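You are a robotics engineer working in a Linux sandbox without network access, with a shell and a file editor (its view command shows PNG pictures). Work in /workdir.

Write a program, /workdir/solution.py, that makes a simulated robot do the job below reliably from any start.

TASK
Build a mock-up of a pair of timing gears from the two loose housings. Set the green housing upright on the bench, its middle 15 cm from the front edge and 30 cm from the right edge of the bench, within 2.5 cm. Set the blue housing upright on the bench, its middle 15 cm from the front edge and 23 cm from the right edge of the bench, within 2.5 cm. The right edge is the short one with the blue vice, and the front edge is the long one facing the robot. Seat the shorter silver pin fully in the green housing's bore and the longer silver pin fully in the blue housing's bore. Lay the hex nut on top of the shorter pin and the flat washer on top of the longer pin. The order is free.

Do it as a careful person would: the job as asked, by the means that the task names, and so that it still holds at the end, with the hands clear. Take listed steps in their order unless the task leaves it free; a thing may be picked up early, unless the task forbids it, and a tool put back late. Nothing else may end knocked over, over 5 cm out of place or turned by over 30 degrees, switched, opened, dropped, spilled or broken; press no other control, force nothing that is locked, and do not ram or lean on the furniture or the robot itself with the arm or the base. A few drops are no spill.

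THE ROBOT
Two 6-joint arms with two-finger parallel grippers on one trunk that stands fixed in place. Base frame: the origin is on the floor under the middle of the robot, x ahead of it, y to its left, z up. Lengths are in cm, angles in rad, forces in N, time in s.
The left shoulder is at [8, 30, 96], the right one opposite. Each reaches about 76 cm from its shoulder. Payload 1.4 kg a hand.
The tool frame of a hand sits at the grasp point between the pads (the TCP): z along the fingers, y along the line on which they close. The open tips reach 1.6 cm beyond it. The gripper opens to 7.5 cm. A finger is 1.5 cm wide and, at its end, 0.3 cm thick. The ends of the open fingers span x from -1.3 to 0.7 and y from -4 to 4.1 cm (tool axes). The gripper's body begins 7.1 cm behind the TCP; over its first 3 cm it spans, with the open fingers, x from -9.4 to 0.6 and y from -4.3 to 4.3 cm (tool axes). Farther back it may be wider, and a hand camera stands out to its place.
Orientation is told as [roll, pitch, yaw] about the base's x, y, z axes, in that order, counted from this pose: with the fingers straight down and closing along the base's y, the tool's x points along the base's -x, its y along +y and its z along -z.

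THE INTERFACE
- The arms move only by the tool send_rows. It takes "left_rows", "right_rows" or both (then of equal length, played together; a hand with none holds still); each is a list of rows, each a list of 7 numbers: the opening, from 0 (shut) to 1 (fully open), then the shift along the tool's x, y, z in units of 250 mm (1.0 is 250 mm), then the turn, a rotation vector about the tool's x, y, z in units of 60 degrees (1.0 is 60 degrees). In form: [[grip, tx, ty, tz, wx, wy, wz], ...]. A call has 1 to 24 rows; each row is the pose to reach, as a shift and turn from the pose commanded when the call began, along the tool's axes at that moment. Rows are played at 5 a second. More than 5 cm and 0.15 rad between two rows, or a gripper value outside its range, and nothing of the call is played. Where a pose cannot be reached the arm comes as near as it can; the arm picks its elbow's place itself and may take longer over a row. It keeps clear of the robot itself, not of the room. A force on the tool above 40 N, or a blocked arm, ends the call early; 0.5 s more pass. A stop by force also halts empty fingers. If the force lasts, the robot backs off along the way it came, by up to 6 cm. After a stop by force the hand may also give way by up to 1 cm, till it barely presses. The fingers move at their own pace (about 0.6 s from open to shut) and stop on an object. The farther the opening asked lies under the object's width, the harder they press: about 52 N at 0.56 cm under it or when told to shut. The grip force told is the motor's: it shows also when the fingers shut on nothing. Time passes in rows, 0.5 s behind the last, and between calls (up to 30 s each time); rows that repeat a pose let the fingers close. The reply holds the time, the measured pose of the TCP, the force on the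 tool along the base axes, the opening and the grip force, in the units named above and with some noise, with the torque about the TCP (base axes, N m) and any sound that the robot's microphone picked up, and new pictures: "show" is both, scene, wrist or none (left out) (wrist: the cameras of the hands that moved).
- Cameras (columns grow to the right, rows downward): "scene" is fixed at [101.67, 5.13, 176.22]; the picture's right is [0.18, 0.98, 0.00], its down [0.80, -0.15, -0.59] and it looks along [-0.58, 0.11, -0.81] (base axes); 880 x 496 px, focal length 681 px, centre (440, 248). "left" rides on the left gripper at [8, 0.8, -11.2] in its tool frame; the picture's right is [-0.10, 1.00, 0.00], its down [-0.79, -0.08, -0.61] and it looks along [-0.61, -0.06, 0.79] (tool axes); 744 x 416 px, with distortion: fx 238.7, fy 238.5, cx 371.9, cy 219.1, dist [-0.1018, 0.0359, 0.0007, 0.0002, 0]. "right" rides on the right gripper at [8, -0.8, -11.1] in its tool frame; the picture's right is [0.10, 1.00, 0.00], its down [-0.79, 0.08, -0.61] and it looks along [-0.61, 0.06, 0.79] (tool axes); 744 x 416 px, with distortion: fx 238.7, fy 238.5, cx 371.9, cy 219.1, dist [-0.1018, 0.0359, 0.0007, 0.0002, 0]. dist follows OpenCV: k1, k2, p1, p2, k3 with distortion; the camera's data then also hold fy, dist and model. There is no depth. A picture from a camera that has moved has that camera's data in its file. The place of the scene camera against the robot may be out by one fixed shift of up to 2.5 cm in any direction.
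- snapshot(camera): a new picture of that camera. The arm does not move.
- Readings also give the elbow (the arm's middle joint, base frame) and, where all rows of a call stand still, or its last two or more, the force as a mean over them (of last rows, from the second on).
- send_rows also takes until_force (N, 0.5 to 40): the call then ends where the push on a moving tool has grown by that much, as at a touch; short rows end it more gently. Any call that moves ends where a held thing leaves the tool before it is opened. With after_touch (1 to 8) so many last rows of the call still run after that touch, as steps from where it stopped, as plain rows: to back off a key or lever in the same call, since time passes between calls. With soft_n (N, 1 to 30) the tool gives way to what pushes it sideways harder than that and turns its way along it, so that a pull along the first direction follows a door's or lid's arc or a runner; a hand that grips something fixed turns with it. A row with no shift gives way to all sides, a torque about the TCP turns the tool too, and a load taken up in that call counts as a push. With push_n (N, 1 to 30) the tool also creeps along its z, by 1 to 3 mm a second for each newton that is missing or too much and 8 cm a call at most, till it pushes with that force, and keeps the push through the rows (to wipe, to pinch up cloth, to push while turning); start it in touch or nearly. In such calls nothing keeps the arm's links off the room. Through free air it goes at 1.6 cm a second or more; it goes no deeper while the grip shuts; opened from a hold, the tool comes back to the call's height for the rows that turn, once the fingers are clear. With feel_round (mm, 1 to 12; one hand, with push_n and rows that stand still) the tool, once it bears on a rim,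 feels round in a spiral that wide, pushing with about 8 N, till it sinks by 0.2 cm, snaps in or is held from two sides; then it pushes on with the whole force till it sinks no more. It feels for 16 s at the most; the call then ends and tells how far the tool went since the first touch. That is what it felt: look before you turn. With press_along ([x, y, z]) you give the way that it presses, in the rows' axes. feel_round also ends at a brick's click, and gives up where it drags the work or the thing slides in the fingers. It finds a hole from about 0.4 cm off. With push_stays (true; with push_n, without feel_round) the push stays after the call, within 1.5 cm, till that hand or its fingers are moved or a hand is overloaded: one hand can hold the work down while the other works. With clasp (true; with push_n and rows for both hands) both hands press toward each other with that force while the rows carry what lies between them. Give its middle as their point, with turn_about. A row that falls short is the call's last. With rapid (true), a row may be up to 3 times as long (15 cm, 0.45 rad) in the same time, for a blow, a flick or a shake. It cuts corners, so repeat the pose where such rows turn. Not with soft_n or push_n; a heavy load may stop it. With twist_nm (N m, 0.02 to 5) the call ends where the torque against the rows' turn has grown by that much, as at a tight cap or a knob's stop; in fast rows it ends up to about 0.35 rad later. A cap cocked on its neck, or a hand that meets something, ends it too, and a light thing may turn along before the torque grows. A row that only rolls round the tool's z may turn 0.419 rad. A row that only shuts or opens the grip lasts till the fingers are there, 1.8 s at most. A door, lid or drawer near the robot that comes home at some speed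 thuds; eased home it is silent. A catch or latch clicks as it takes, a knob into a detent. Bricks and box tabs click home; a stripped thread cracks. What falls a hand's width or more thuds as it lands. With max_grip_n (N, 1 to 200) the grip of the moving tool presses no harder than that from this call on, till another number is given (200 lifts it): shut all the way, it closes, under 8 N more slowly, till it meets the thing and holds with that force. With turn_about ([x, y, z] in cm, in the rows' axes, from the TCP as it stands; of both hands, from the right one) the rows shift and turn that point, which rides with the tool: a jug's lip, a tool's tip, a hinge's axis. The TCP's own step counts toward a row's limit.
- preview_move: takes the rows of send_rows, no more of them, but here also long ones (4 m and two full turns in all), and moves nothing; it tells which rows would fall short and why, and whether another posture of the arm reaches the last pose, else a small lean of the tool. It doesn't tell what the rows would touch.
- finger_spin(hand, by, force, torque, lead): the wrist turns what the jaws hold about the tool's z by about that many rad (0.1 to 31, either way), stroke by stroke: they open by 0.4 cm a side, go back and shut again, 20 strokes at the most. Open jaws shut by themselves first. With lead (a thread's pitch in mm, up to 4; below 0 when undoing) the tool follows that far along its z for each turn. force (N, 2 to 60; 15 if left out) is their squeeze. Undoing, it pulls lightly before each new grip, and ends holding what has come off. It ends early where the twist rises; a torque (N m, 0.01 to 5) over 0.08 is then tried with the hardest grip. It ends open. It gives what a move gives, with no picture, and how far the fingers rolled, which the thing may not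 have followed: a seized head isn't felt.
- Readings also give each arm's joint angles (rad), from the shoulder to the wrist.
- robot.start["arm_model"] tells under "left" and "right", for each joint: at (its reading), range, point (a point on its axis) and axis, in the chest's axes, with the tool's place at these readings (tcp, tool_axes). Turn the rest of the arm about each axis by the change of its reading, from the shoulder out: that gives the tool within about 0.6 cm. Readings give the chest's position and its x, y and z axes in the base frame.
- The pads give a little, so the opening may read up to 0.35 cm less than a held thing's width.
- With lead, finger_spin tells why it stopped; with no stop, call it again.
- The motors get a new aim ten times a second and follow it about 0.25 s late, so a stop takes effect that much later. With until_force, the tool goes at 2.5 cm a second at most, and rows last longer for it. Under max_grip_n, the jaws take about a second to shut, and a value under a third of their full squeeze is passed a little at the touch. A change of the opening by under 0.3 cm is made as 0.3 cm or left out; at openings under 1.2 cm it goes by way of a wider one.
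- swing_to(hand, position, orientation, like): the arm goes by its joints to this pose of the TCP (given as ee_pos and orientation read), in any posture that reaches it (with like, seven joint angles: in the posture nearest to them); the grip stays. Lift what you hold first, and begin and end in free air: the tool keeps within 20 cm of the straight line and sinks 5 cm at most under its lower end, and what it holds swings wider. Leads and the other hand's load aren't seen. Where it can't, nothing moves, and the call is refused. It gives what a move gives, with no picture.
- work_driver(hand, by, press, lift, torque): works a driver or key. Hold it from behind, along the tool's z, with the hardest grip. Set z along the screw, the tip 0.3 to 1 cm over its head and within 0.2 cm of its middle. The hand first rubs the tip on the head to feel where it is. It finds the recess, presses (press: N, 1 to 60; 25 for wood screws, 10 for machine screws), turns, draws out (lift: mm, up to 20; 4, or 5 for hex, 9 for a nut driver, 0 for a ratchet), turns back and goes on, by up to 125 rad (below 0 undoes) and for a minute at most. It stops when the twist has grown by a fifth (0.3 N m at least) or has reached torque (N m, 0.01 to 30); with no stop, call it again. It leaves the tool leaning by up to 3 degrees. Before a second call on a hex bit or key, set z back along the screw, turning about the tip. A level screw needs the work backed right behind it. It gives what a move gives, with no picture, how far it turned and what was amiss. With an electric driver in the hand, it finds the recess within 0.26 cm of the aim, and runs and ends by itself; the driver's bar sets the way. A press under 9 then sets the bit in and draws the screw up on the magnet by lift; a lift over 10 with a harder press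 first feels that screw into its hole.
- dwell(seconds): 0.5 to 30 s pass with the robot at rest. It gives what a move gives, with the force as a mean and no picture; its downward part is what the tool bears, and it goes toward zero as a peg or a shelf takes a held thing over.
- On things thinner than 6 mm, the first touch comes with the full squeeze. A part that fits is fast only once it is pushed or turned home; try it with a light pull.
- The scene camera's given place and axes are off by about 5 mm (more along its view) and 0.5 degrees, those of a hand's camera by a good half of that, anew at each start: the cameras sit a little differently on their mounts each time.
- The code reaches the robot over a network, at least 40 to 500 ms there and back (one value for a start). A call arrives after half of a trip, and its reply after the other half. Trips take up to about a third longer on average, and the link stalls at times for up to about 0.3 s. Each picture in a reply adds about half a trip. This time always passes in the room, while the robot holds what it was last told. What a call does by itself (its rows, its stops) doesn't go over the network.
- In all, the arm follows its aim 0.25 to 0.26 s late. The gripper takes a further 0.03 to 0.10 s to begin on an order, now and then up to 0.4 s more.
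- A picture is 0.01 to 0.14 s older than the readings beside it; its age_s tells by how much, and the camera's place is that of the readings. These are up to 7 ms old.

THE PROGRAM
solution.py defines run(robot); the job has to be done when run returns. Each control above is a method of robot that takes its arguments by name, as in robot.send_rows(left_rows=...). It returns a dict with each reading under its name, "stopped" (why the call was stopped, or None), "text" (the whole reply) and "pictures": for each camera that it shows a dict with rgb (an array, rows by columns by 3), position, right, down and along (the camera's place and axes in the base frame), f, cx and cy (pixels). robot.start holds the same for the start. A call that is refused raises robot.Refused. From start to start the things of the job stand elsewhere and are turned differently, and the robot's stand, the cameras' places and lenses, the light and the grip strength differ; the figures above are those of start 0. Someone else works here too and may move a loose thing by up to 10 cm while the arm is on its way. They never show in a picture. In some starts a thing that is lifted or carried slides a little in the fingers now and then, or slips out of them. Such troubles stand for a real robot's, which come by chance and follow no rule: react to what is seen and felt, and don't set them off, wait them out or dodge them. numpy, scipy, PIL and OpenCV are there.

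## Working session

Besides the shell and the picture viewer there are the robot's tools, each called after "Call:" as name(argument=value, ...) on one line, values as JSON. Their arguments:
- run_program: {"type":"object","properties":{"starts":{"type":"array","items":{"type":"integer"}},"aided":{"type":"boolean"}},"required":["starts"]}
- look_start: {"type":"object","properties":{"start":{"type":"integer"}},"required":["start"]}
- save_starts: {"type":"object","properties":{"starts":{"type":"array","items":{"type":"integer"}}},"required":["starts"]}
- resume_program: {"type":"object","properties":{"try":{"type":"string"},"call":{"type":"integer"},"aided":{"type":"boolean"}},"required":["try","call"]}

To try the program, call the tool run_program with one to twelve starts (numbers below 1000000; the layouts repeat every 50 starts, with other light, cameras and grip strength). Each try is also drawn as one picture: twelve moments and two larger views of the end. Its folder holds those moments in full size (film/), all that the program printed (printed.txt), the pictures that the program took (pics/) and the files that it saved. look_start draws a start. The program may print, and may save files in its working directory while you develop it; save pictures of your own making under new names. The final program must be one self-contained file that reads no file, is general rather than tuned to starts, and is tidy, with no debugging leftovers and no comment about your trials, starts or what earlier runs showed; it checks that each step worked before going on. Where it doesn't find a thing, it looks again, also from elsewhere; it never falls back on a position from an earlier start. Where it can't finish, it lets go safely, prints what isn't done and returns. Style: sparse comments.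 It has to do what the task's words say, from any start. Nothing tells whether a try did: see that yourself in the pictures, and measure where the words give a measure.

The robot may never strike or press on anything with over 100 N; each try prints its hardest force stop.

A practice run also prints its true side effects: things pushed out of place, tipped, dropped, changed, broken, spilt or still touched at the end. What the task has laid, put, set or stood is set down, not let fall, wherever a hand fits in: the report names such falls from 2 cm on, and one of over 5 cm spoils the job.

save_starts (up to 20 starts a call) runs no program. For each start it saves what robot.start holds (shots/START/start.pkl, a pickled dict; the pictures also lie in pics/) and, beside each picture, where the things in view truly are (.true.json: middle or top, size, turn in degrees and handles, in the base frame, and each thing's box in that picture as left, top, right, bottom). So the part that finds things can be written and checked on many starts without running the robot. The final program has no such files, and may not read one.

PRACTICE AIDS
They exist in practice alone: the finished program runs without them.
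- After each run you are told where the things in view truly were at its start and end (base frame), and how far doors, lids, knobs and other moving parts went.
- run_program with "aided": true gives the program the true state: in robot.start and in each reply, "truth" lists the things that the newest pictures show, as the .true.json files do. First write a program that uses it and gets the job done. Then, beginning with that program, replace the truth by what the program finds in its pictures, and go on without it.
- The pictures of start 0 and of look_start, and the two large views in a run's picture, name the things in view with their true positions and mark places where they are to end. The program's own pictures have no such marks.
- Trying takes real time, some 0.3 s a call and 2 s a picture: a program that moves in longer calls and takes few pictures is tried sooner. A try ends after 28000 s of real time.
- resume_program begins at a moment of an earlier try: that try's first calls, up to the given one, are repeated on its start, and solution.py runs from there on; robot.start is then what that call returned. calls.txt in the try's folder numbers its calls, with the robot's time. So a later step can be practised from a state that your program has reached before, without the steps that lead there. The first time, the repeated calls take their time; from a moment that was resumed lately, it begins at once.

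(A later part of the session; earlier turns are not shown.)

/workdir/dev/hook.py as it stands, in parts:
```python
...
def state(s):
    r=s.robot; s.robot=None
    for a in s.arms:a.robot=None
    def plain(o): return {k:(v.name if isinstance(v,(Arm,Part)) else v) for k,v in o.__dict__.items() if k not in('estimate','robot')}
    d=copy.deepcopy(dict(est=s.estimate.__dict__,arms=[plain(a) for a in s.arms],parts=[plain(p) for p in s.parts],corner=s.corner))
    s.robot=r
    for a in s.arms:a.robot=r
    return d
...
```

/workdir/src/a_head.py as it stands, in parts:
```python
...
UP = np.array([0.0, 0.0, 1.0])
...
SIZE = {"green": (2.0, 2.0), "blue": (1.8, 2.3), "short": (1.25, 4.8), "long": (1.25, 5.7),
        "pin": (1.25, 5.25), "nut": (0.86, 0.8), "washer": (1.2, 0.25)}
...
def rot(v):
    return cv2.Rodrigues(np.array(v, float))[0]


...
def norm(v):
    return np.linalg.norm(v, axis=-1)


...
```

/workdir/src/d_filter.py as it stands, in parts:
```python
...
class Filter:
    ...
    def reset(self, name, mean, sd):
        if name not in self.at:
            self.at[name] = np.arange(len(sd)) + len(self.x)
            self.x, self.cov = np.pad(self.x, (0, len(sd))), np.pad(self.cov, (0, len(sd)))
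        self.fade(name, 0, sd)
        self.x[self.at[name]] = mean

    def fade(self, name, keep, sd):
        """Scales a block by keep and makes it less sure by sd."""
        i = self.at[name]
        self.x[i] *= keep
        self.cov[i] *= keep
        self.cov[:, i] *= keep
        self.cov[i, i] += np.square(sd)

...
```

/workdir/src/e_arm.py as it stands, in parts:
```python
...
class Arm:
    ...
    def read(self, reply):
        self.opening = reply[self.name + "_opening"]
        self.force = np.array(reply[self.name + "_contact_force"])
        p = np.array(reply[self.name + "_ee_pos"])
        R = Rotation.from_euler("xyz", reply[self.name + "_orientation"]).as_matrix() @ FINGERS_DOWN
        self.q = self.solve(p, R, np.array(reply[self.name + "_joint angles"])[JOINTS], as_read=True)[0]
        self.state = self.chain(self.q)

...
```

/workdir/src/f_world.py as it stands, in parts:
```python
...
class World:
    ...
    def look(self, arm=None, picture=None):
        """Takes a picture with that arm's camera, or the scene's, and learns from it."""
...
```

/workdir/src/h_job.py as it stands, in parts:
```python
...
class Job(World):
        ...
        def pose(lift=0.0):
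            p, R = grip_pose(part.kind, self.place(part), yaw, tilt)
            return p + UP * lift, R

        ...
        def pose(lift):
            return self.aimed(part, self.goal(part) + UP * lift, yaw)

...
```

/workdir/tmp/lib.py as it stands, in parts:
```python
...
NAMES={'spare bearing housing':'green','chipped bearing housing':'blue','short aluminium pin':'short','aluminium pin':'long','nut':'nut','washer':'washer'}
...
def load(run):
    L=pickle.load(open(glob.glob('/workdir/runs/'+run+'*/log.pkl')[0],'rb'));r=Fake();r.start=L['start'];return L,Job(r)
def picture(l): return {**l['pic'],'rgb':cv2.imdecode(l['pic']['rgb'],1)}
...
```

```bash
cd /workdir; for s in 0 1 2 ; do echo == $s; grep -v '^     L' runs/012_start$s/out.txt | grep -v found | head -62 | cut -c1-120; done
```

```text
== 0
12 corner [ 32.23 -31.49] pins [-1.78  0.09  0.25  0.07]
12 plan blue right [10.   13.69 27.55] cost 0.06
20 at [ 0.05 -0.01  0.  ] 2 | T [ 42. -21.] z-0.05 tilt 0
21 grip 3.55 | T [ 42. -21.] z0.05 tilt 1
21 route 1.50 | T [ 42. -21.] z0.05 tilt 1
27 down [0.02 0.04 0.05] | T [46.7 -8.3] z0.15 tilt 2
30 left [0.06 0.   0.  ] True | T [46.7 -8.3] z-0.05 tilt 0
30 plan green left [ 15.   -18.11 -37.35] cost 0.11 | T [46.7 -8.3] z-0.05 tilt 0
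37 at [-0.06  0.03 -0.06] 1 | T [44.5 16.9] z0.00 tilt 0
38 grip 3.94 | T [44.5 16.9] z0.00 tilt 0
38 route 1.50 | T [44.5 16.9] z0.00 tilt 0
43 down [-0.06  0.02 -0.24] | T [47.6 -1.9] z0.10 tilt 2
46 left [-0.26 -0.01  0.  ] True | T [47.5 -1.9] z0.00 tilt 0
46 plan long right [10.    4.28 27.88] cost 0.06 | T [47.5 -1.9] z0.00 tilt 0
57 at [ 0.04  0.01 -0.03] 5 | T [ -2.5 -18.7] z-0.05 tilt 0
58 grip 2.38 | T [ -2.5 -18.7] z0.05 tilt 0
58 route 3.40 | T [ -2.5 -18.7] z0.05 tilt 0
65 hover [ 0.44 -0.08  0.17] 3 | T [-0.3 -0.2] z2.75 tilt 14
67 dip [ 0.44 -0.02 -0.23] | T [-0.3 -0.3] z2.35 tilt 14
69 swept [-0.1  -0.01 -0.98] | T [-0.5 -0.3] z1.55 tilt 15
70 upright [-0.68 -0.07 -1.23] | T [-0.1  0. ] z1.15 tilt 2
71 down [ 0.    0.   -0.06] | T [0. 0.] z0.05 tilt 1
74 left [-0.05 -0.05  0.  ] True | T [0.  0.1] z-0.05 tilt 0
74 plan short left [ 30.    -0.31 -36.73] cost 0.56 | T [0.  0.1] z-0.05 tilt 0
81 at [-0.06 -0.02 -0.09] 1 | T [ 7.8 12.9] z0.00 tilt 0
82 grip 2.38 | T [ 7.8 12.7] z0.00 tilt 1
82 route 3.06 | T [ 7.8 12.7] z0.00 tilt 1
90 hover [ 0.43 -0.1   0.23] 4 | T [1.7 2.3] z2.50 tilt 14
92 dip [ 0.42 -0.06 -0.18] | T [1.8 2.3] z2.10 tilt 14
96 swept [-0.63 -0.05 -0.83] | T [1.1 3.3] z1.40 tilt 13
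97 upright [ 0.24  0.04 -1.24] | T [2.3 2.5] z0.90 tilt 2
102 down [0.   0.   0.28] | T [2.4 2.4] z0.50 tilt 2
105 left [0. 0. 0.] False | T [5.1 2.4] z-1.20 tilt 90
105 find short | T [5.1 2.4] z-1.20 tilt 90
== 1
12 corner [ 42.92 -24.74] pins [-0.54  0.03  0.21  0.08]
12 plan blue right [30.   26.34 28.55] cost 0.53
19 at [ 0.04  0.03 -0.07] 1 | T [50.5 -8.5] z0.05 tilt 0
20 grip 3.59 | T [50.5 -8.4] z0.05 tilt 0
20 route 1.80 | T [50.5 -8.4] z0.05 tilt 0
24 down [ 0.04  0.06 -0.02] | T [56.6 -2.9] z0.05 tilt 1
27 left [0.07 0.38 0.  ] True | T [56.5 -2.7] z-0.05 tilt 0
27 plan green left [ 30.    -7.25 -45.48] cost 0.49 | T [56.5 -2.7] z-0.05 tilt 0
35 at [ 0.03  0.04 -0.1 ] 2 | T [51.  22.7] z0.00 tilt 0
36 grip 3.94 | T [51.  22.8] z0.00 tilt 0
36 route 1.50 | T [51.  22.8] z0.00 tilt 0
45 down [ 0.36 -0.23  0.45] | T [57.1  3.6] z0.40 tilt 2
48 left [ 0.54 -0.37  0.  ] True | T [57.   3.6] z0.30 tilt 4
48 plan long right [35.   11.98 28.85] cost 0.56 | T [57.   3.6] z0.30 tilt 4
57 at [-0.04  0.04 -0.24] 3 | T [  5.5 -16.4] z-0.05 tilt 0
58 grip 2.38 | T [  5.5 -16.4] z0.05 tilt 0
58 route 3.35 | T [  5.5 -16.4] z0.05 tilt 0
63 hover [0.42 0.02 0.32] 1 | T [ 0.5 -2.7] z2.85 tilt 14
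66 dip [ 0.42 -0.   -0.14] | T [ 0.5 -2.7] z2.35 tilt 14
70 swept [-0.99  0.07 -1.27] | T [-0.9 -3.8] z1.25 tilt 12
71 upright [ 0.21  0.11 -0.71] | T [ 0.6 -3. ] z1.65 tilt 2
83 hover [ 0.48 -0.01  0.29] 2 | T [ 0.1 -3.5] z2.75 tilt 14
86 dip [ 0.45 -0.   -0.54] | T [ 0.1 -3.5] z2.05 tilt 13
87 swept [-0.23 -0.01 -0.87] | T [-0.4 -3.8] z1.55 tilt 12
88 upright [-0.31 -0.06 -0.47] | T [ 0.1 -3.5] z1.85 tilt 1
96 hover [0.4  0.01 0.43] 3 | T [ 0.1 -3.5] z2.95 tilt 14
98 dip [ 0.23  0.08 -0.24] | T [ 0.  -3.6] z2.25 tilt 14
99 swept [-0.32 -0.06 -0.8 ] | T [-0.5 -3.8] z1.75 tilt 12
100 upright [-0.39  0.01 -1.56] | T [ 0.  -3.6] z0.75 tilt 1
111 hover [0.65 0.08 0.19] 1 | T [-0.1  0. ] z2.65 tilt 15
114 dip [ 0.83 -0.01 -0.14] | T [0.  0.1] z2.35 tilt 15
116 swept [-0.19 -0.03 -0.93] | T [-0.5 -0.3] z1.55 tilt 15
117 upright [-1.48  0.15 -1.58] | T [0.  0.1] z0.65 tilt 1
118 down [0.   0.   0.05] | T [0.  0.1] z0.05 tilt 0
121 left [-0.04  0.16  0.  ] True | T [0.  0.1] z-0.05 tilt 0
121 plan blue right [40.   62.15 68.55] cost 1.18 | T [0.  0.1] z-0.05 tilt 0
127 at [ 0.03  0.04 -0.11] 1 | T [55.7  0.8] z-0.05 tilt 0
128 grip 3.59 | T [55.9  1. ] z0.05 tilt 1
128 route 6.70 | T [55.9  1. ] z0.05 tilt 1
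   !! stopped call 135: stopped in row 13 (right hand): the arm was blocked; the commanded pose is now the measured one
135 down [1.87 1.04 2.61] | T [58.5 -2.1] z2.65 tilt 5
138 left [1.88 1.06 0.  ] False | T [61.3 -2.3] z-0.05 tilt 0
138 find blue | T [61.3 -2.3] z-0.05 tilt 0
142 plan blue right [45.   27.21 38.55] cost 0.95 | T [61.3 -2.3] z-0.05 tilt 0
150 at [0.06 0.09 0.08] 3 | T [61.3 -2.3] z-0.05 tilt 0
151 grip 3.56 | T [61.3 -2.3] z0.05 tilt 0
151 route 6.70 | T [61.3 -2.3] z0.05 tilt 0
   !! stopped call 156: stopped in row 15 (right hand): the arm was blocked; the commanded pose is now the measured one
156 down [2.32 0.76 2.85] | T [58.7 -2.6] z2.85 tilt 6
159 left [2.32 0.76 0.  ] False | T [59.7 -2. ] z1.05 tilt 30
159 find blue | T [59.7 -2. ] z1.05 tilt 30
161 plan blue right [45.   68.25 38.55] cost 1.31 | T [59.7 -2. ] z1.05 tilt 30
163 find blue | T [59.7 -2. ] z1.05 tilt 30
165 plan blue left [ 40.   -29.2   -1.44] cost 1.32 | T [59.7 -2. ] z1.05 tilt 30
170 find blue | T [59.7 -2. ] z1.05 tilt 30
173 plan blue left [ 40.   -29.16  -1.44] cost 1.32 | T [59.7 -2. ] z1.05 tilt 30
184 at [ 0.14 -0.01  0.16] 5 | T [60.4 -1.8] z-0.05 tilt 0
185 grip 3.52 | T [60.  -2.4] z0.05 tilt 0
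185 route 6.70 | T [60.  -2.4] z0.05 tilt 0
   !! stopped call 192: stopped in row 10 (left hand): the arm was blocked; the commanded pose is now the measured one
192 down [ 1.87 -0.59  2.08] | T [58.8 -3.8] z1.95 tilt 17
195 left [ 1.86 -0.56  0.  ] False | T [61.2 -3.2] z-0.05 tilt 0
== 2
12 find pin
15 corner [ 41.62 -31.42] pins [-0.83  0.04  0.13  0.09]
15 plan blue right [25.   17.68 23.08] cost 0.29
21 at [-0.06 -0.05 -0.15] 1 | T [ 53.6 -15.6] z0.05 tilt 0
22 grip 3.60 | T [ 53.7 -15.7] z0.05 tilt 0
22 route 1.50 | T [ 53.7 -15.7] z0.05 tilt 0
25 down [0.06 0.03 0.05] | T [57.4 -9.1] z0.05 tilt 1
28 left [0.17 0.05 0.  ] True | T [57.4 -9. ] z-0.05 tilt 0
28 plan green left [ 35.   -16.42 -41.83] cost 0.58 | T [57.4 -9. ] z-0.05 tilt 0
34 at [ 0.   -0.01  0.06] 0 | T [55.8 14.7] z0.00 tilt 0
35 grip 3.94 | T [55.8 14.6] z0.00 tilt 0
35 route 1.50 | T [55.8 14.6] z0.00 tilt 0
43 down [ 0.21 -0.16  0.38] | T [57.  -2.4] z0.00 tilt 1
46 left [-0.38 -0.93  0.  ] True | T [56.6 -2.8] z0.00 tilt 0
46 plan long right [40.   22.94 22.92] cost 0.92 | T [56.6 -2.8] z0.00 tilt 0
53 at [-0.01  0.02  0.  ] 1 | T [7.  2.9] z-0.05 tilt 0
54 grip 2.38 | T [7.  2.9] z0.05 tilt 1
54 route 3.35 | T [7.  2.9] z0.05 tilt 1
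61 hover [0.62 0.01 0.24] 3 | T [2.7 1.6] z2.85 tilt 15
63 dip [ 0.34 -0.02 -0.3 ] | T [2.5 1.5] z2.25 tilt 14
64 swept [-0.56  0.06 -0.99] | T [2.3 1.4] z1.55 tilt 12
65 upright [-0.27 -0.03 -1.3 ] | T [3.1 1.8] z1.05 tilt 1
79 hover [0.55 0.03 0.15] 4 | T [2.8 1.7] z2.65 tilt 15
81 dip [ 0.66 -0.01 -0.26] | T [2.9 1.7] z2.25 tilt 15
82 swept [-0.31 -0.04 -1.36] | T [2.3 1.5] z1.15 tilt 13
83 upright [-0.29  0.02 -1.02] | T [3.1 1.9] z1.35 tilt 1
97 hover [0.33 0.06 0.4 ] 4 | T [2.9 1.8] z2.95 tilt 14
98 dip [ 0.19 -0.01 -0.21] | T [2.8 1.8] z2.35 tilt 13
99 swept [-0.36 -0.03 -0.67] | T [2.4 1.6] z1.85 tilt 12
100 upright [-0.46 -0.   -1.76] | T [3.  1.8] z0.55 tilt 1
112 hover [ 0.78 -0.05  0.42] 2 | T [3.2 1.8] z2.95 tilt 15
113 dip [ 0.58 -0.02 -0.39] | T [3.  1.8] z2.15 tilt 14
114 swept [-0.34 -0.06 -1.58] | T [2.3 1.6] z0.85 tilt 13
115 upright [-0.16  0.18 -0.78] | T [3.2 2.1] z1.65 tilt 3
122 TROUBLE the long pin doesn't go in | T [3.1 2. ] z3.65 tilt 14
```

```bash
cd /workdir; cat runs/012_start2/out.txt | cut -c1-150 | head -60; python3 - <<'EOF'
exec(open('/workdir/tmp/lib.py').read())
L,W=load('012_start2')
for i,(n,kw,rep,T) in enumerate(L['calls'][44:68],45):
    print(i,n,len(kw.get('right_rows',[])),T['blue'],T['long'],rep.get('right_ee_pos'))
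EOF
```

```text
     L0 s  jump 
     found gr* 0.89/-1.0 gr 0.92/0.5 bl* 0.93/-1.0 bl 0.92/0.3 pi* 0.85/-1.0 pi 0.87/0.6 pi* 0.76/-1.0 pi 0.83/0.3 nu* 0.76/-1.0 nu 0.79/0.0 wa* 0.64/
     L1 r bl 0.74/0.4 nu 0.57/1.4 jump [-0.23 -0.56  0.22]
     L2 r bl 0.88/1.3 pi 0.30/3.0 nu 0.53/2.0 jump [-0.26  0.15 -0.  ]
     L3 l gr 0.91/0.5 pi 0.79/0.8 nu 0.44/0.5 jump [-1.    0.23  0.09]
     L4 l gr 0.93/1.3 pi 0.81/1.9 nu 0.57/1.5 wa 0.35/1.9 jump [0.13 0.32 0.29]
12 find pin
     L5 r gr 0.80/3.4 pi 0.74/0.8 pi 0.67/1.8 wa 0.43/0.7 jump [-0.3   0.19 -0.3 ]
15 corner [ 41.62 -31.42] pins [-0.83  0.04  0.13  0.09]
15 plan blue right [25.   17.68 23.08] cost 0.29
     L6 r gr 0.72/2.2 bl 0.86/0.2 lo 0.70/3.0 nu 0.66/0.5 jump [-0.13  0.19  0.24]
     L7 r gr 0.70/1.8 bl 0.88/0.3 nu 0.68/2.9 jump [-0.19 -0.    0.01]
21 at [-0.06 -0.05 -0.15] 1 | T [ 53.6 -15.6] z0.05 tilt 0
22 grip 3.60 | T [ 53.7 -15.7] z0.05 tilt 0
22 route 1.50 | T [ 53.7 -15.7] z0.05 tilt 0
     L8 r gr 0.73/0.8 bl 0.67/0.0 sh 0.72/0.2 jump [-0.01  0.04 -0.17]
25 down [0.06 0.03 0.05] | T [57.4 -9.1] z0.05 tilt 1
     L9 r gr 0.74/1.2 bl 0.88/0.2 lo 0.74/0.2 sh 0.77/1.1 jump [-0.03  0.01 -0.03]
28 left [0.17 0.05 0.  ] True | T [57.4 -9. ] z-0.05 tilt 0
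28 plan green left [ 35.   -16.42 -41.83] cost 0.58 | T [57.4 -9. ] z-0.05 tilt 0
     L10 l gr 0.95/1.3 bl 0.81/0.7 lo 0.68/2.7 sh 0.62/1.9 wa 0.45/2.8 jump [-0.24  0.22 -0.  ]
     L11 l gr 0.86/1.2 bl 0.73/1.6 lo 0.87/0.1 sh 0.72/0.3 wa 0.60/0.7 jump [-0.1  -0.08 -0.17]
34 at [ 0.   -0.01  0.06] 0 | T [55.8 14.7] z0.00 tilt 0
35 grip 3.94 | T [55.8 14.6] z0.00 tilt 0
35 route 1.50 | T [55.8 14.6] z0.00 tilt 0
     L12 l gr 0.74/0.7 bl 0.58/2.0 nu 0.62/2.7 jump [ 0.14 -0.02 -0.13]
43 down [ 0.21 -0.16  0.38] | T [57.  -2.4] z0.00 tilt 1
     L13 l gr 0.90/3.6 lo 0.82/4.4 nu 0.62/2.8 jump [-0.38 -0.26 -0.38]
46 left [-0.38 -0.93  0.  ] True | T [56.6 -2.8] z0.00 tilt 0
46 plan long right [40.   22.94 22.92] cost 0.92 | T [56.6 -2.8] z0.00 tilt 0
     L14 r gr 0.90/1.2 lo 0.69/2.1 sh 0.76/1.0 wa 0.49/0.0 jump [ 0.18  0.02 -0.  ]
     L15 r gr 0.90/0.7 bl 0.64/2.4 lo 0.63/1.3 sh 0.78/1.1 wa 0.58/0.8 jump [ 0.07 -0.02  0.08]
53 at [-0.01  0.02  0.  ] 1 | T [7.  2.9] z-0.05 tilt 0
54 grip 2.38 | T [7.  2.9] z0.05 tilt 1
54 route 3.35 | T [7.  2.9] z0.05 tilt 1
     L16 r gr 0.75/0.2 bl 0.34/1.4 lo 0.74/0.3 sh 0.76/1.2 wa 0.74/2.8 jump [-0.1  -0.09  0.02]
     L17 r gr 0.74/0.5 bl 0.34/3.2 lo 0.81/0.9 sh 0.69/1.3 wa 0.74/3.1 jump [-0.03 -0.06 -0.02]
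61 hover [0.62 0.01 0.24] 3 | T [2.7 1.6] z2.85 tilt 15
63 dip [ 0.34 -0.02 -0.3 ] | T [2.5 1.5] z2.25 tilt 14
64 swept [-0.56  0.06 -0.99] | T [2.3 1.4] z1.55 tilt 12
65 upright [-0.27 -0.03 -1.3 ] | T [3.1 1.8] z1.05 tilt 1
     L18 r gr 0.75/0.1 bl 0.52/9.7 lo 0.81/0.4 sh 0.71/1.3 wa 0.71/3.0 jump [-0.09 -0.07 -0.01]
     L19 r gr 0.74/0.3 bl 0.52/10.1 lo 0.86/0.8 sh 0.74/0.5 wa 0.74/3.3 jump [-0.   -0.05  0.01]
79 hover [0.55 0.03 0.15] 4 | T [2.8 1.7] z2.65 tilt 15
81 dip [ 0.66 -0.01 -0.26] | T [2.9 1.7] z2.25 tilt 15
82 swept [-0.31 -0.04 -1.36] | T [2.3 1.5] z1.15 tilt 13
83 upright [-0.29  0.02 -1.02] | T [3.1 1.9] z1.35 tilt 1
     L20 r gr 0.74/0.1 bl 0.51/8.9 lo 0.83/0.8 sh 0.69/1.3 wa 0.66/0.2 jump [-0.1  -0.02 -0.  ]
     L21 r gr 0.73/0.3 bl 0.53/9.1 lo 0.78/0.8 sh 0.70/0.7 wa 0.68/0.2 jump [ 0.02 -0.04 -0.01]
97 hover [0.33 0.06 0.4 ] 4 | T [2.9 1.8] z2.95 tilt 14
98 dip [ 0.19 -0.01 -0.21] | T [2.8 1.8] z2.35 tilt 13
99 swept [-0.36 -0.03 -0.67] | T [2.4 1.6] z1.85 tilt 12
100 upright [-0.46 -0.   -1.76] | T [3.  1.8] z0.55 tilt 1
     L22 r gr 0.74/0.1 bl 0.59/5.8 lo 0.80/0.8 sh 0.74/1.3 wa 0.65/0.2 jump [-0.07 -0.03 -0.  ]
     L23 r gr 0.74/0.5 bl 0.52/6.0 lo 0.86/0.8 sh 0.70/1.6 wa 0.66/0.3 jump [ 0.11 -0.05 -0.01]
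112 hover [ 0.78 -0.05  0.42] 2 | T [3.2 1.8] z2.95 tilt 15
113 dip [ 0.58 -0.02 -0.39] | T [3.  1.8] z2.15 tilt 14
114 swept [-0.34 -0.06 -1.58] | T [2.3 1.6] z0.85 tilt 13
115 upright [-0.16  0.18 -0.78] | T [3.2 2.1] z1.65 tilt 3
122 TROUBLE the long pin doesn't go in | T [3.1 2. ] z3.65 tilt 14
45 send_rows 0 ([57.4, -9.0, 83.1], 0, 163.0) ([64.4, -6.1, 84.8], 0, 74.0) [27.68, -33.51, 99.93]
46 snapshot 0 ([57.4, -9.0, 83.1], 0, 163.0) ([64.4, -6.1, 84.8], 0, 74.0) None
47 send_rows 0 ([57.4, -9.0, 83.1], 0, 163.0) ([64.4, -6.1, 84.8], 0, 74.0) [27.67, -33.52, 99.92]
48 send_rows 17 ([57.4, -9.0, 83.1], 0, 163.0) ([64.4, -6.1, 84.8], 0, 74.0) [64.05, -6.39, 91.29]
49 snapshot 0 ([57.4, -9.0, 83.1], 0, 163.0) ([64.4, -6.1, 84.8], 0, 74.0) None
50 send_rows 7 ([57.4, -9.0, 83.1], 0, 163.0) ([64.4, -6.1, 84.8], 0, 74.0) [64.12, -6.32, 88.72]
51 snapshot 0 ([57.4, -9.0, 83.1], 0, 163.0) ([64.4, -6.1, 84.8], 0, 74.0) None
52 send_rows 9 ([57.4, -9.0, 83.1], 0, 163.0) ([64.4, -6.1, 84.8], 0, 74.0) [64.24, -6.19, 87.07]
53 send_rows 2 ([57.4, -9.0, 83.1], 0, 163.0) ([64.4, -6.1, 84.8], 0, 74.0) [64.07, -6.09, 86.64]
54 send_rows 1 ([57.4, -9.0, 83.1], 0, 163.0) ([64.4, -6.1, 84.9], 1, 74.0) [64.06, -6.06, 86.64]
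55 send_rows 15 ([54.4, -10.6, 83.1], 0, 172.0) ([56.6, -9.3, 87.0], 11, 74.0) [55.99, -9.53, 88.59]
56 snapshot 0 ([54.4, -10.6, 83.1], 0, 172.0) ([56.6, -9.3, 87.0], 11, 74.0) None
57 send_rows 5 ([54.4, -10.6, 83.1], 0, 172.0) ([57.0, -9.1, 87.8], 14, 75.0) [56.31, -9.37, 89.36]
58 snapshot 0 ([54.4, -10.6, 83.1], 0, 172.0) ([57.0, -9.1, 87.8], 14, 75.0) None
59 send_rows 7 ([54.4, -10.6, 83.1], 0, 172.0) ([56.9, -9.1, 87.6], 14, 75.0) [56.23, -9.4, 89.07]
60 send_rows 3 ([54.4, -10.6, 83.1], 0, 172.0) ([56.9, -9.1, 87.5], 14, 75.0) [56.21, -9.41, 88.98]
61 send_rows 3 ([54.4, -10.6, 83.1], 0, 172.0) ([57.1, -9.0, 87.7], 15, 75.0) [56.42, -9.32, 89.12]
62 send_rows 4 ([54.4, -10.6, 83.1], 0, 172.0) ([57.0, -9.1, 87.3], 14, 75.0) [56.3, -9.37, 88.8]
63 send_rows 2 ([54.4, -10.6, 83.1], 0, 172.0) ([56.9, -9.1, 87.1], 14, 75.0) [56.24, -9.43, 88.58]
64 send_rows 8 ([53.9, -10.8, 83.1], 0, 172.0) ([56.2, -9.4, 86.4], 12, 75.0) [55.55, -9.63, 87.9]
65 send_rows 15 ([53.9, -10.8, 83.1], 0, 172.0) ([57.0, -9.0, 85.9], 1, 74.0) [56.68, -9.28, 87.57]
66 send_rows 6 ([53.9, -10.8, 83.2], 0, 172.0) ([57.2, -9.0, 85.4], 1, 74.0) [56.9, -9.08, 87.05]
67 send_rows 3 ([54.1, -10.7, 83.2], 0, 172.0) ([57.4, -8.9, 85.4], 1, 74.0) [57.16, -9.11, 87.03]
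68 send_rows 3 ([54.3, -10.7, 83.2], 0, 172.0) ([57.6, -8.8, 85.4], 1, 74.0) [57.27, -8.96, 87.01]
```

```bash
cd /workdir; cat > tmp/moves.py <<'EOF'
# moves.py run : calls in which a part moved that the hand did not hold
exec(open('/workdir/tmp/lib.py').read())
for run in sys.argv[1:]:
    L,W=load(run);prev=None;print('==',run)
    for i,(n,kw,rep,T) in enumerate(L['calls'],1):
        if prev:
            out=[]
            for k in T:
                if k not in prev: continue
                d=np.array(T[k][0])-prev[k][0]
                held=any(rep.get(a+'_opening',9)<2*SIZE[k][0]+.3 and norm(np.array(rep[a+'_ee_pos'])-T[k][0])<4 for a in('left','right'))
                if norm(d)>.45 and not held: out.append('%s %s t%s'%(k,d,T[k][1]))
            if out: print('  ',i,n,[len(v) for k,v in kw.items() if 'rows' in k],*out)
        prev=T
EOF
python3 tmp/moves.py 012_start0 012_start1 012_start4 012_start6 012_start8; for s in 4 6 8 ; do echo == $s; grep -v '^     L' runs/012_start$s/out.txt | grep -v found | head -30 | cut -c1-100; done
```

```text
== 012_start0
   83 send_rows [20] green [-1.3 -1.7  0. ] t0
   85 send_rows [10] green [-0.7 -0.5  0. ] t0
   103 send_rows [1] short [0.7 0.  0. ] t13
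   104 send_rows [9] short [ 2.   0.  -1.7] t90
== 012_start1
   59 send_rows [22] green [0.1 1.4 0. ] t5 blue [-0.8  2.6  0.1] t0
   117 send_rows [17] green [-0.5  0.1  0. ] t4
   118 send_rows [8] green [0.4 0.4 0. ] t4
   129 send_rows [16] long [ 0.4 -2.9 -1.6] t90
   131 send_rows [11] long [0.5 0.1 0. ] t90
   136 send_rows [1] blue [-1.  -0.2 -0.1] t8
   137 send_rows [8] blue [ 3.8  0.  -2.6] t0 long [-0.6 -0.1  0. ] t90
   152 send_rows [17] long [-0.7 -0.2  0. ] t90
   154 send_rows [11] long [0.6 0.1 0. ] t90
   157 send_rows [1] blue [ 1.   0.6 -1.8] t30
   181 send_rows [4] blue [ 0.2  0.1 -0.9] t0
   185 send_rows [4] long [-0.6  0.   0.1] t90
   193 send_rows [1] blue [ 2.4  0.6 -2. ] t0
== 012_start4
   58 send_rows [16] blue [-3.2  0.   0. ] t0
== 012_start6
   69 send_rows [17] blue [-2.   2.2  0. ] t0
   128 send_rows [5] blue [-0.3 -0.5  0. ] t0
   130 send_rows [18] blue [-0.5 -0.3 -0.1] t0
   131 send_rows [5] blue [0.6 0.4 0. ] t0
   149 send_rows [24] long [-2.7  4.1 -1.7] t90
== 012_start8
   52 send_rows [14] green [-0.1  1.   0. ] t0 blue [-1.6  2.4  0.1] t0
   85 send_rows [1] long [ 0.  -0.5 -0.1] t11
   88 send_rows [17] long [ 0.2 -2.3 -2. ] t90
   96 send_rows [19] green [-1.5 -2.5  0. ] t0 blue [-0.4 -1.8  0. ] t0 long [ 0.  -1.2 -0.1] t90
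   167 send_rows [17] green [-0.6  0.4  0. ] t0
   198 send_rows [1] blue [-3.9  1.3 -2.8] t0
   219 send_rows [4] long [2.7 0.2 0.1] t90
   220 send_rows [5] long [0.7 0.1 0. ] t90
   228 send_rows [9] blue [-5.5 -2.1  0. ] t0
== 4
12 corner [ 35.96 -30.71] pins [-0.64  0.07  0.21  0.07]
12 plan blue right [15.   14.57 26.37] cost 0.10
19 at [-0.08  0.04  0.03] 1 | T [ 48.4 -19.3] z-0.05 tilt 0
20 grip 3.55 | T [ 48.4 -19.2] z-0.05 tilt 0
20 route 1.50 | T [ 48.4 -19.2] z-0.05 tilt 0
25 down [ 0.03  0.03 -0.  ] | T [51.7 -7.8] z0.05 tilt 1
28 left [-0.02 -0.07  0.  ] True | T [51.7 -7.8] z-0.05 tilt 0
28 plan green left [ 25.   -23.13 -44.33] cost 0.30 | T [51.7 -7.8] z-0.05 tilt 0
35 at [-0.03  0.03 -0.14] 1 | T [46.7 13. ] z0.00 tilt 0
36 grip 3.92 | T [46.7 13. ] z0.00 tilt 0
36 route 1.80 | T [46.7 13. ] z0.00 tilt 0
42 down [ 0.03 -0.07  0.08] | T [51.6 -0.7] z0.10 tilt 1
45 left [-0.02 -0.12  0.  ] True | T [51.6 -0.7] z0.00 tilt 0
45 plan long right [35.    2.5  26.18] cost 0.64 | T [51.6 -0.7] z0.00 tilt 0
56 at [-0.08 -0.01 -0.22] 5 | T [8.7 0.1] z-0.05 tilt 0
57 grip 2.40 | T [8.7 0.1] z0.05 tilt 0
57 route 3.36 | T [8.7 0.1] z0.05 tilt 0
62 hover [0.45 0.11 0.43] 1 | T [2.9 0. ] z2.95 tilt 14
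65 dip [ 0.31  0.04 -0.4 ] | T [2.8 0. ] z2.15 tilt 13
66 swept [-0.19  0.05 -0.62] | T [ 2.7 -0.1] z1.85 tilt 12
67 upright [-0.51 -0.01 -1.08] | T [ 3.3 -0.1] z1.25 tilt 1
80 hover [0.58 0.07 0.31] 3 | T [ 3.4 -0.1] z2.85 tilt 15
82 dip [ 0.65  0.02 -0.15] | T [ 3.5 -0.1] z2.35 tilt 14
83 swept [-0.29  0.04 -1.21] | T [ 2.7 -0.5] z1.25 tilt 13
84 upright [-0.19 -0.01 -1.03] | T [ 3.6 -0.3] z1.35 tilt 1
98 hover [0.33 0.02 0.38] 4 | T [-0.9 -0.1] z2.85 tilt 14
101 dip [ 0.53 -0.01  0.03] | T [-0.8  0. ] z2.55 tilt 14
105 swept [ 0.31  0.03 -0.05] | T [-0.9 -0.1] z2.55 tilt 16
Traceback (most recent call last):
  File "solution.py", line 1322, in run
== 6
12 corner [ 36.37 -29.64] pins [-0.39  0.03 -0.24  0.08]
12 plan blue right [15.   17.09 27.25] cost 0.10
19 at [-0.06  0.09 -0.08] 1 | T [ 43.7 -19. ] z0.05 tilt 0
20 grip 3.53 | T [ 43.6 -18.9] z0.05 tilt 0
20 route 1.50 | T [ 43.6 -18.9] z0.05 tilt 0
26 down [-0.03  0.05  0.08] | T [52.  -6.6] z0.05 tilt 0
29 left [ 0.1 -0.1  0. ] True | T [52.1 -6.7] z-0.05 tilt 0
29 plan green left [ 20.   -10.97 -53.14] cost 0.29 | T [52.1 -6.7] z-0.05 tilt 0
38 at [ 0.11 -0.02 -0.23] 3 | T [46.8 22. ] z0.00 tilt 0
39 grip 4.67 | T [47.1 21.9] z0.00 tilt 0
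41 TROUBLE the grip missed the green | T [47.1 21.9] z0.00 tilt 0
41 plan green left [ 25.   -11.04 -53.14] cost 0.35 | T [47.1 21.9] z0.00 tilt 0
47 at [-0.04 -0.01  0.  ] 1 | T [47.1 21.9] z0.00 tilt 0
48 grip 3.95 | T [47.1 21.9] z0.00 tilt 0
48 route 5.80 | T [47.1 21.9] z0.00 tilt 0
57 down [ 0.08 -0.12  0.22] | T [52.2  0. ] z0.00 tilt 1
60 left [ 0.22 -0.38  0.  ] True | T [52.3  0. ] z0.00 tilt 0
60 plan long right [30.    6.59 27.11] cost 0.43 | T [52.3  0. ] z0.00 tilt 0
67 at [-0.06  0.   -0.11] 1 | T [ 7.5 -7.3] z-0.05 tilt 0
68 grip 2.39 | T [ 7.5 -7.3] z0.05 tilt 0
68 route 3.36 | T [ 7.5 -7.3] z0.05 tilt 0
74 hover [0.52 0.05 0.35] 2 | T [ 1.7 -2.2] z2.85 tilt 16
77 dip [ 0.53  0.02 -0.15] | T [ 1.7 -2.2] z2.35 tilt 16
78 swept [-0.44  0.01 -1.35] | T [ 1.1 -2.8] z1.15 tilt 14
79 upright [-0.08 -0.07 -1.42] | T [ 2.1 -2.6] z0.55 tilt 1
92 hover [ 0.61 -0.03  0.32] 3 | T [ 1.9 -2.5] z2.75 tilt 16
94 dip [ 0.53 -0.01 -0.31] | T [ 1.9 -2.5] z2.15 tilt 15
95 swept [-0.26 -0.07 -1.45] | T [ 1.2 -2.9] z0.95 tilt 14
96 upright [-0.02 -0.11 -0.93] | T [ 2.  -2.7] z1.25 tilt 3
110 hover [ 0.32 -0.    0.33] 4 | T [ 1.6 -2.7] z2.75 tilt 16
== 8
12 corner [ 41.86 -30.63] pins [-0.6   0.06  0.36  0.07]
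12 plan blue right [25.   24.27 23.75] cost 0.29
19 at [-0.   -0.01  0.03] 1 | T [ 48.2 -11.3] z-0.05 tilt 0
20 grip 3.57 | T [ 48.2 -11.3] z0.05 tilt 0
20 route 1.50 | T [ 48.2 -11.3] z0.05 tilt 0
23 down [-0.05 -0.01  0.07] | T [56.7 -7.9] z0.05 tilt 0
26 left [0.07 0.07 0.  ] True | T [56.7 -7.9] z-0.05 tilt 0
26 plan green left [ 35.   -12.05 -41.05] cost 0.58 | T [56.7 -7.9] z-0.05 tilt 0
33 at [-0.09 -0.03 -0.07] 1 | T [50.5 20.1] z0.00 tilt 0
34 grip 3.97 | T [50.5 20. ] z0.00 tilt 0
34 route 1.80 | T [50.5 20. ] z0.00 tilt 0
39 down [-0.03 -0.08  0.06] | T [56.3 -0.9] z0.10 tilt 1
42 left [ 0.01 -0.24  0.  ] True | T [56.3 -0.9] z0.00 tilt 0
42 plan long right [30.   16.15 23.51] cost 0.42 | T [56.3 -0.9] z0.00 tilt 0
50 at [0.   0.   0.03] 2 | T [ 4.1 -6.2] z-0.05 tilt 0
51 grip 2.39 | T [ 4.1 -6.2] z-0.05 tilt 0
51 route 3.35 | T [ 4.1 -6.2] z-0.05 tilt 0
58 hover [0.4  0.03 0.17] 3 | T [ 1.3 -2.5] z2.75 tilt 14
59 dip [ 0.42  0.05 -0.21] | T [ 1.3 -2.5] z2.35 tilt 14
63 swept [-0.27  0.   -0.92] | T [ 0.9 -2.9] z1.65 tilt 12
64 upright [-0.16  0.08 -1.52] | T [ 1.5 -2.6] z0.85 tilt 1
74 hover [0.55 0.08 0.42] 0 | T [ 1.6 -2.7] z2.95 tilt 14
77 dip [ 0.62  0.05 -0.17] | T [ 1.6 -2.7] z2.45 tilt 14
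78 swept [-0.21  0.04 -1.5 ] | T [ 0.9 -3.1] z1.05 tilt 13
79 upright [-0.11 -0.06 -0.84] | T [ 1.6 -2.8] z1.55 tilt 2
84 down [0.   0.   0.34] | T [ 1.9 -2.6] z0.55 tilt 0
87 left [ 0.26 -0.31  0.  ] True | T [ 1.9 -3.2] z0.45 tilt 9
87 plan short left [ 35.   -17.16 -30.3 ] cost 0.56 | T [ 1.9 -3.2] z0.45 tilt 9
94 at [0.01 0.01 0.11] 1 | T [ 4.8 12.3] z0.00 tilt 0
95 grip 2.37 | T [ 4.8 12.2] z0.00 tilt 0
```

```bash
cd /workdir; head -12 runs/012_start0/out.txt | cut -c1-170; head -10 runs/012_start6/out.txt | cut -c1-170; python3 tmp/show.py 012_start0 1 2 3 4; cp tmp/a.png tmp/a0.png;  python3 tmp/show.py 012_start6 1 2 3 4
```

```text
     L0 s  jump 
     found gr* 0.87/-1.0 gr 0.87/0.2 bl* 0.92/-1.0 bl 0.91/0.1 pi* 0.73/-1.0 pi 0.82/0.0 pi* 0.69/-1.0 pi 0.72/0.3 nu* 0.82/-1.0 nu 0.81/0.2 wa* 0.61/-1.0 wa 0.81/0.6
     L1 r bl 0.85/0.5 pi 0.87/0.7 nu 0.57/2.3 jump [-0.18 -0.12  0.18]
     L2 r bl 0.80/1.8 nu 0.14/0.3 jump [ 0.6  -0.37 -0.16]
     L3 l gr 0.90/0.7 nu 0.60/5.7 jump [-0.6  -0.39 -0.92]
     L4 l gr 0.93/4.9 pi 0.77/1.0 nu 0.32/4.5 wa 0.58/3.5 jump [-0.02  0.98  0.05]
12 corner [ 32.23 -31.49] pins [-1.78  0.09  0.25  0.07]
12 plan blue right [10.   13.69 27.55] cost 0.06
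     L5 r gr 0.75/7.4 bl 0.85/1.2 sh 0.46/6.0 lo 0.91/0.2 nu 0.72/4.5 jump [-0.03 -0.07  0.06]
     L6 r gr 0.73/5.5 bl 0.86/1.0 sh 0.29/1.8 lo 0.89/0.6 nu 0.74/1.7 jump [-0.04  0.09 -0.02]
20 at [ 0.05 -0.01  0.  ] 2 | T [ 42. -21.] z-0.05 tilt 0
21 grip 3.55 | T [ 42. -21.] z0.05 tilt 1
     L0 s  jump 
     found gr* 0.89/-1.0 gr 0.90/0.3 bl* 0.89/-1.0 bl 0.90/0.2 pi* 0.76/-1.0 pi 0.84/0.5 pi* 0.70/-1.0 pi 0.72/0.3 nu* 0.57/-1.0 nu 0.61/0.7 wa* 0.58/-1.0 wa 0.76/0.8
     L1 r bl 0.84/0.3 pi 0.78/0.9 pi 0.86/1.0 nu 0.46/3.7 jump [-0.14  1.    0.24]
     L2 r gr 0.80/4.8 bl 0.68/1.4 pi 0.79/1.8 pi 0.85/4.5 nu 0.65/6.9 jump [-0.52 -0.83  0.06]
     L3 l gr 0.91/1.7 pi 0.69/2.1 nu 0.49/1.4 wa 0.56/1.7 jump [-0.96  1.42  0.96]
     L4 l gr 0.90/3.4 bl 0.89/1.8 pi 0.88/0.6 nu 0.56/2.0 wa 0.33/2.1 jump [-0.11 -1.2  -0.86]
12 corner [ 36.37 -29.64] pins [-0.39  0.03 -0.24  0.08]
12 plan blue right [15.   17.09 27.25] cost 0.10
     L5 r bl 0.87/0.2 sh 0.86/1.9 lo 0.88/3.5 nu 0.46/0.6 jump [-0.19 -0.13 -0.04]
     L6 r bl 0.88/0.6 nu 0.54/1.5 jump [-0.1  -0.04 -0.1 ]
```

View /workdir/tmp/a0.png

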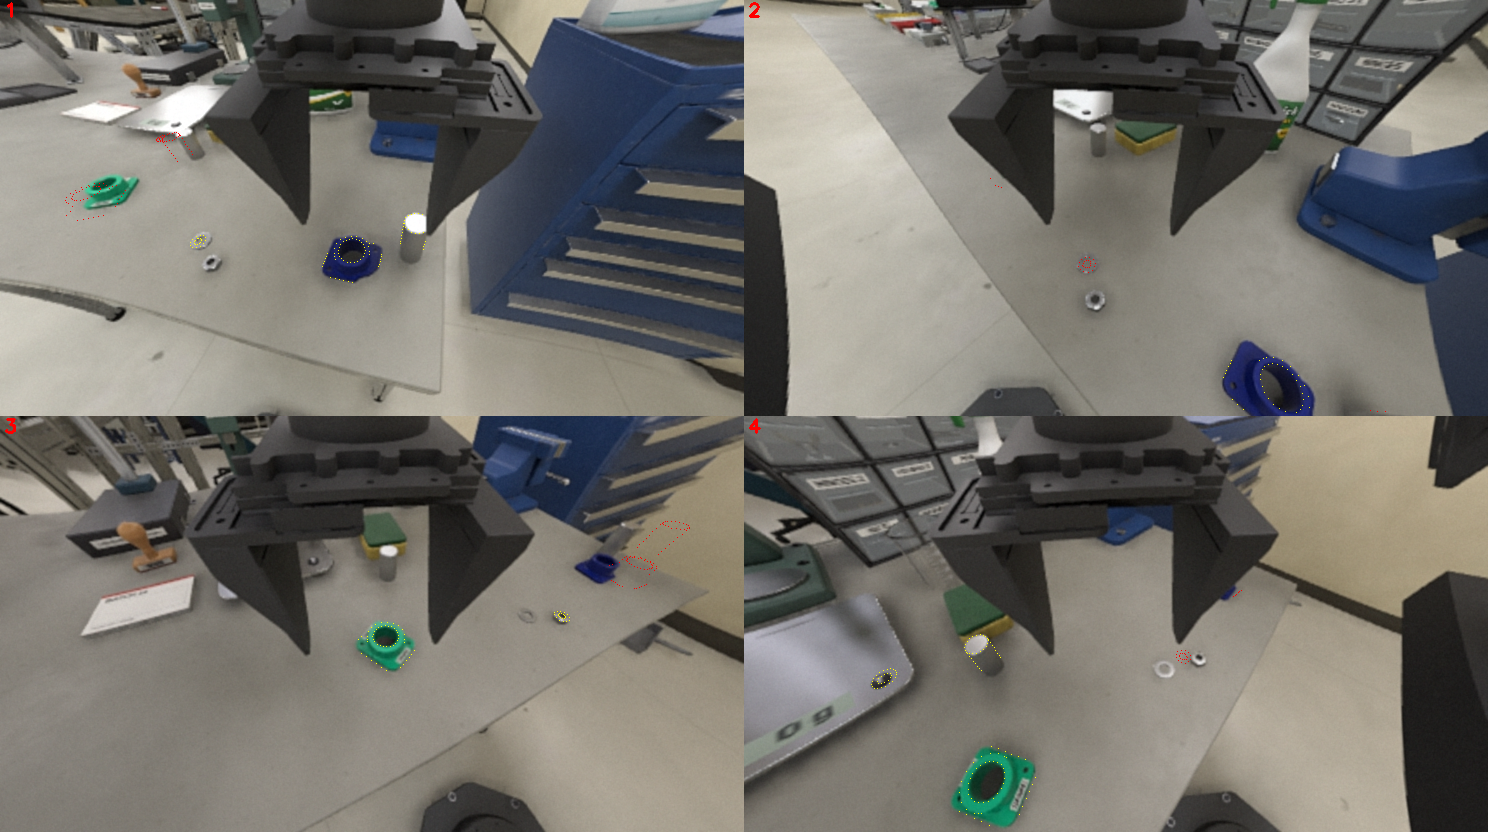

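View /workdir/tmp/a.png

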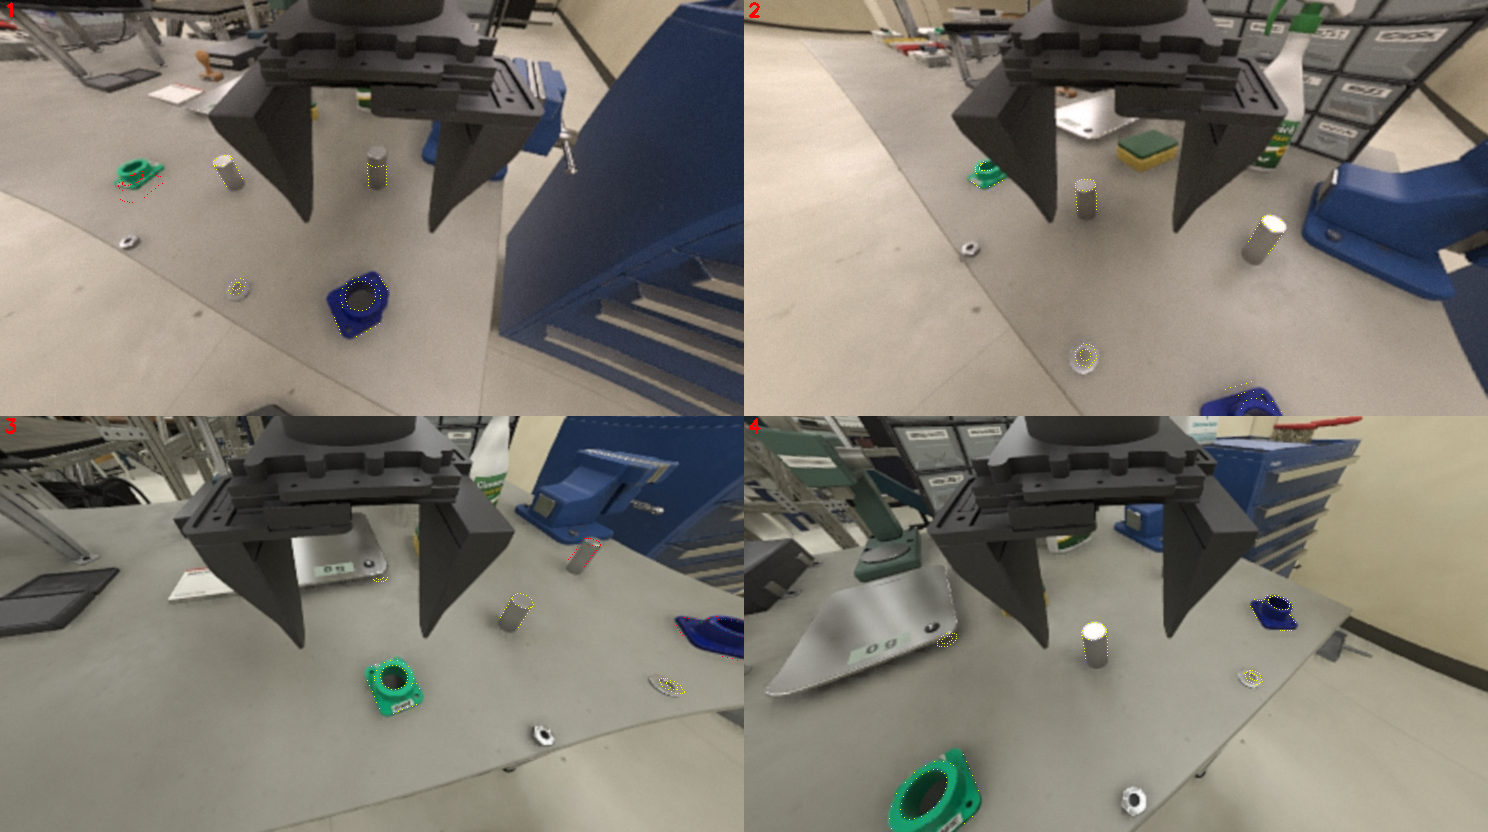

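```bash
cd /workdir
cat > tmp/mkds.py <<'EOF'
# mkds.py runs... : views with poses fitted to the true places -> tmp/ds/RUN.pkl
exec(open('/workdir/tmp/lib.py').read());import os
os.makedirs('/workdir/tmp/ds',exist_ok=True)
KS=['green','blue','short','long','nut','washer']
def pin_truth(W,T,held):
    for part,k in zip(W.parts,KS):
        part.kind=k;t=T.get(k);part.holder=None
        part.known=bool(t) and (t.get('tilt') or 0)<2 and k not in held and t['centre'][2]>81
        if not part.known: continue
        c=np.array(t['centre'],float)-UP*SIZE[k][1]/2
        if abs(c[2]-82)<.1:c[2]=82
        W.estimate.reset(part.name,np.r_[c,0,0,0],[.04,.04,0,0,0,.02]);part.turn=rot(UP*np.radians(t['yaw']));part.turn_known=True
for run in sys.argv[1:]:
    L,W=load(run);out=[]
    T0={NAMES[t['name']]:t for t in L['start']['truth'] if t['name'] in NAMES}
    b=[t for t in L['start']['truth'] if 'bench' in t['name']][0]['top'];c=np.array([b[0]-14,b[1]-60])
    looks=L['looks'][:26]
    for ps in range(2):
      for i,l in enumerate(looks[:8] if ps==0 else looks):
        arm=None
        for a,s in zip(W.arms,l['state']['arms']):
            a.q,a.state,a.opening=s['q'],s['state'],s['opening']
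            if a.name==l['arm']:arm=a
        if arm: W.estimate.fade(arm.blocks[1],0,arm.SWAY)
        held=[k for k,t in l['truth'].items() if arm and arm.opening<2*SIZE[k][0]+.3 and norm(np.array(t['centre'])-arm.state[0])<4.5]
        pin_truth(W,l['truth'],held)
        if held: arm.finger_views=3
        if ps==0:
            for p in W.parts[4:]:p.known=False
        v=W.look(arm,picture(l))
        if ps: out.append(dict(i=i,arm=l['arm'],eye=v.eye,axes=v.axes,hand=v.hand,pic=l['pic'],held=held,corner=c,seen=[p.kind for p in v.seen],
                      parts={p.kind:W.pose(p) for p in W.parts if p.known}))
    pickle.dump(out,open(f'/workdir/tmp/ds/{run}.pkl','wb'));print(run,len(out),[len(o['seen']) for o in out])
EOF
python3 - <<'EOF'
import pickle
L=pickle.load(open('/workdir/runs/012_start0/log.pkl','rb'));print(L['looks'][3]['truth']['green'])
EOF
(python3 tmp/mkds.py 011_start3 011_start13 011_start18 012_start0 012_start1 & python3 tmp/mkds.py 012_start2 012_start4 012_start6 012_start8; wait)
```

```text
{'name': 'spare bearing housing', 'centre': [44.5, 16.9, 83.0], 'size': [5.8, 4.8, 2.0], 'yaw': -152.0, 'tilt': 0, 'foot_top_z': [82.0, 84.0]}
012_start2 24 [6, 3, 3, 4, 5, 4, 5, 4, 4, 5, 5, 5, 1, 4, 3, 4, 4, 4, 4, 4, 4, 4, 4, 4]
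012_start4 21 [6, 4, 5, 3, 6, 4, 4, 2, 3, 5, 3, 4, 5, 3, 4, 4, 4, 4, 4, 4, 3]
012_start6 26 [6, 5, 5, 4, 5, 5, 3, 3, 5, 5, 5, 5, 5, 2, 4, 3, 3, 3, 3, 3, 3, 3, 3, 3, 3, 5]
012_start8 26 [6, 5, 6, 3, 5, 4, 4, 5, 5, 6, 6, 3, 4, 5, 5, 5, 5, 5, 5, 5, 3, 4, 4, 3, 4, 3]
011_start3 26 [6, 4, 4, 4, 5, 4, 4, 2, 4, 4, 4, 3, 5, 1, 1, 4, 5, 5, 1, 1, 3, 3, 5, 5, 4, 4]
011_start13 26 [6, 4, 4, 4, 5, 6, 6, 3, 5, 5, 5, 3, 4, 2, 2, 2, 2, 3, 1, 1, 2, 2, 2, 2, 2, 1]
011_start18 5 [6, 3, 4, 4, 5]
012_start0 26 [6, 4, 2, 3, 4, 5, 5, 3, 4, 5, 4, 5, 5, 5, 6, 4, 5, 5, 1, 1, 5, 5, 5, 4, 5, 4]
012_start1 26 [6, 4, 6, 5, 5, 6, 6, 5, 6, 5, 4, 3, 4, 2, 2, 4, 3, 4, 3, 4, 4, 3, 2, 4, 5, 4]
```

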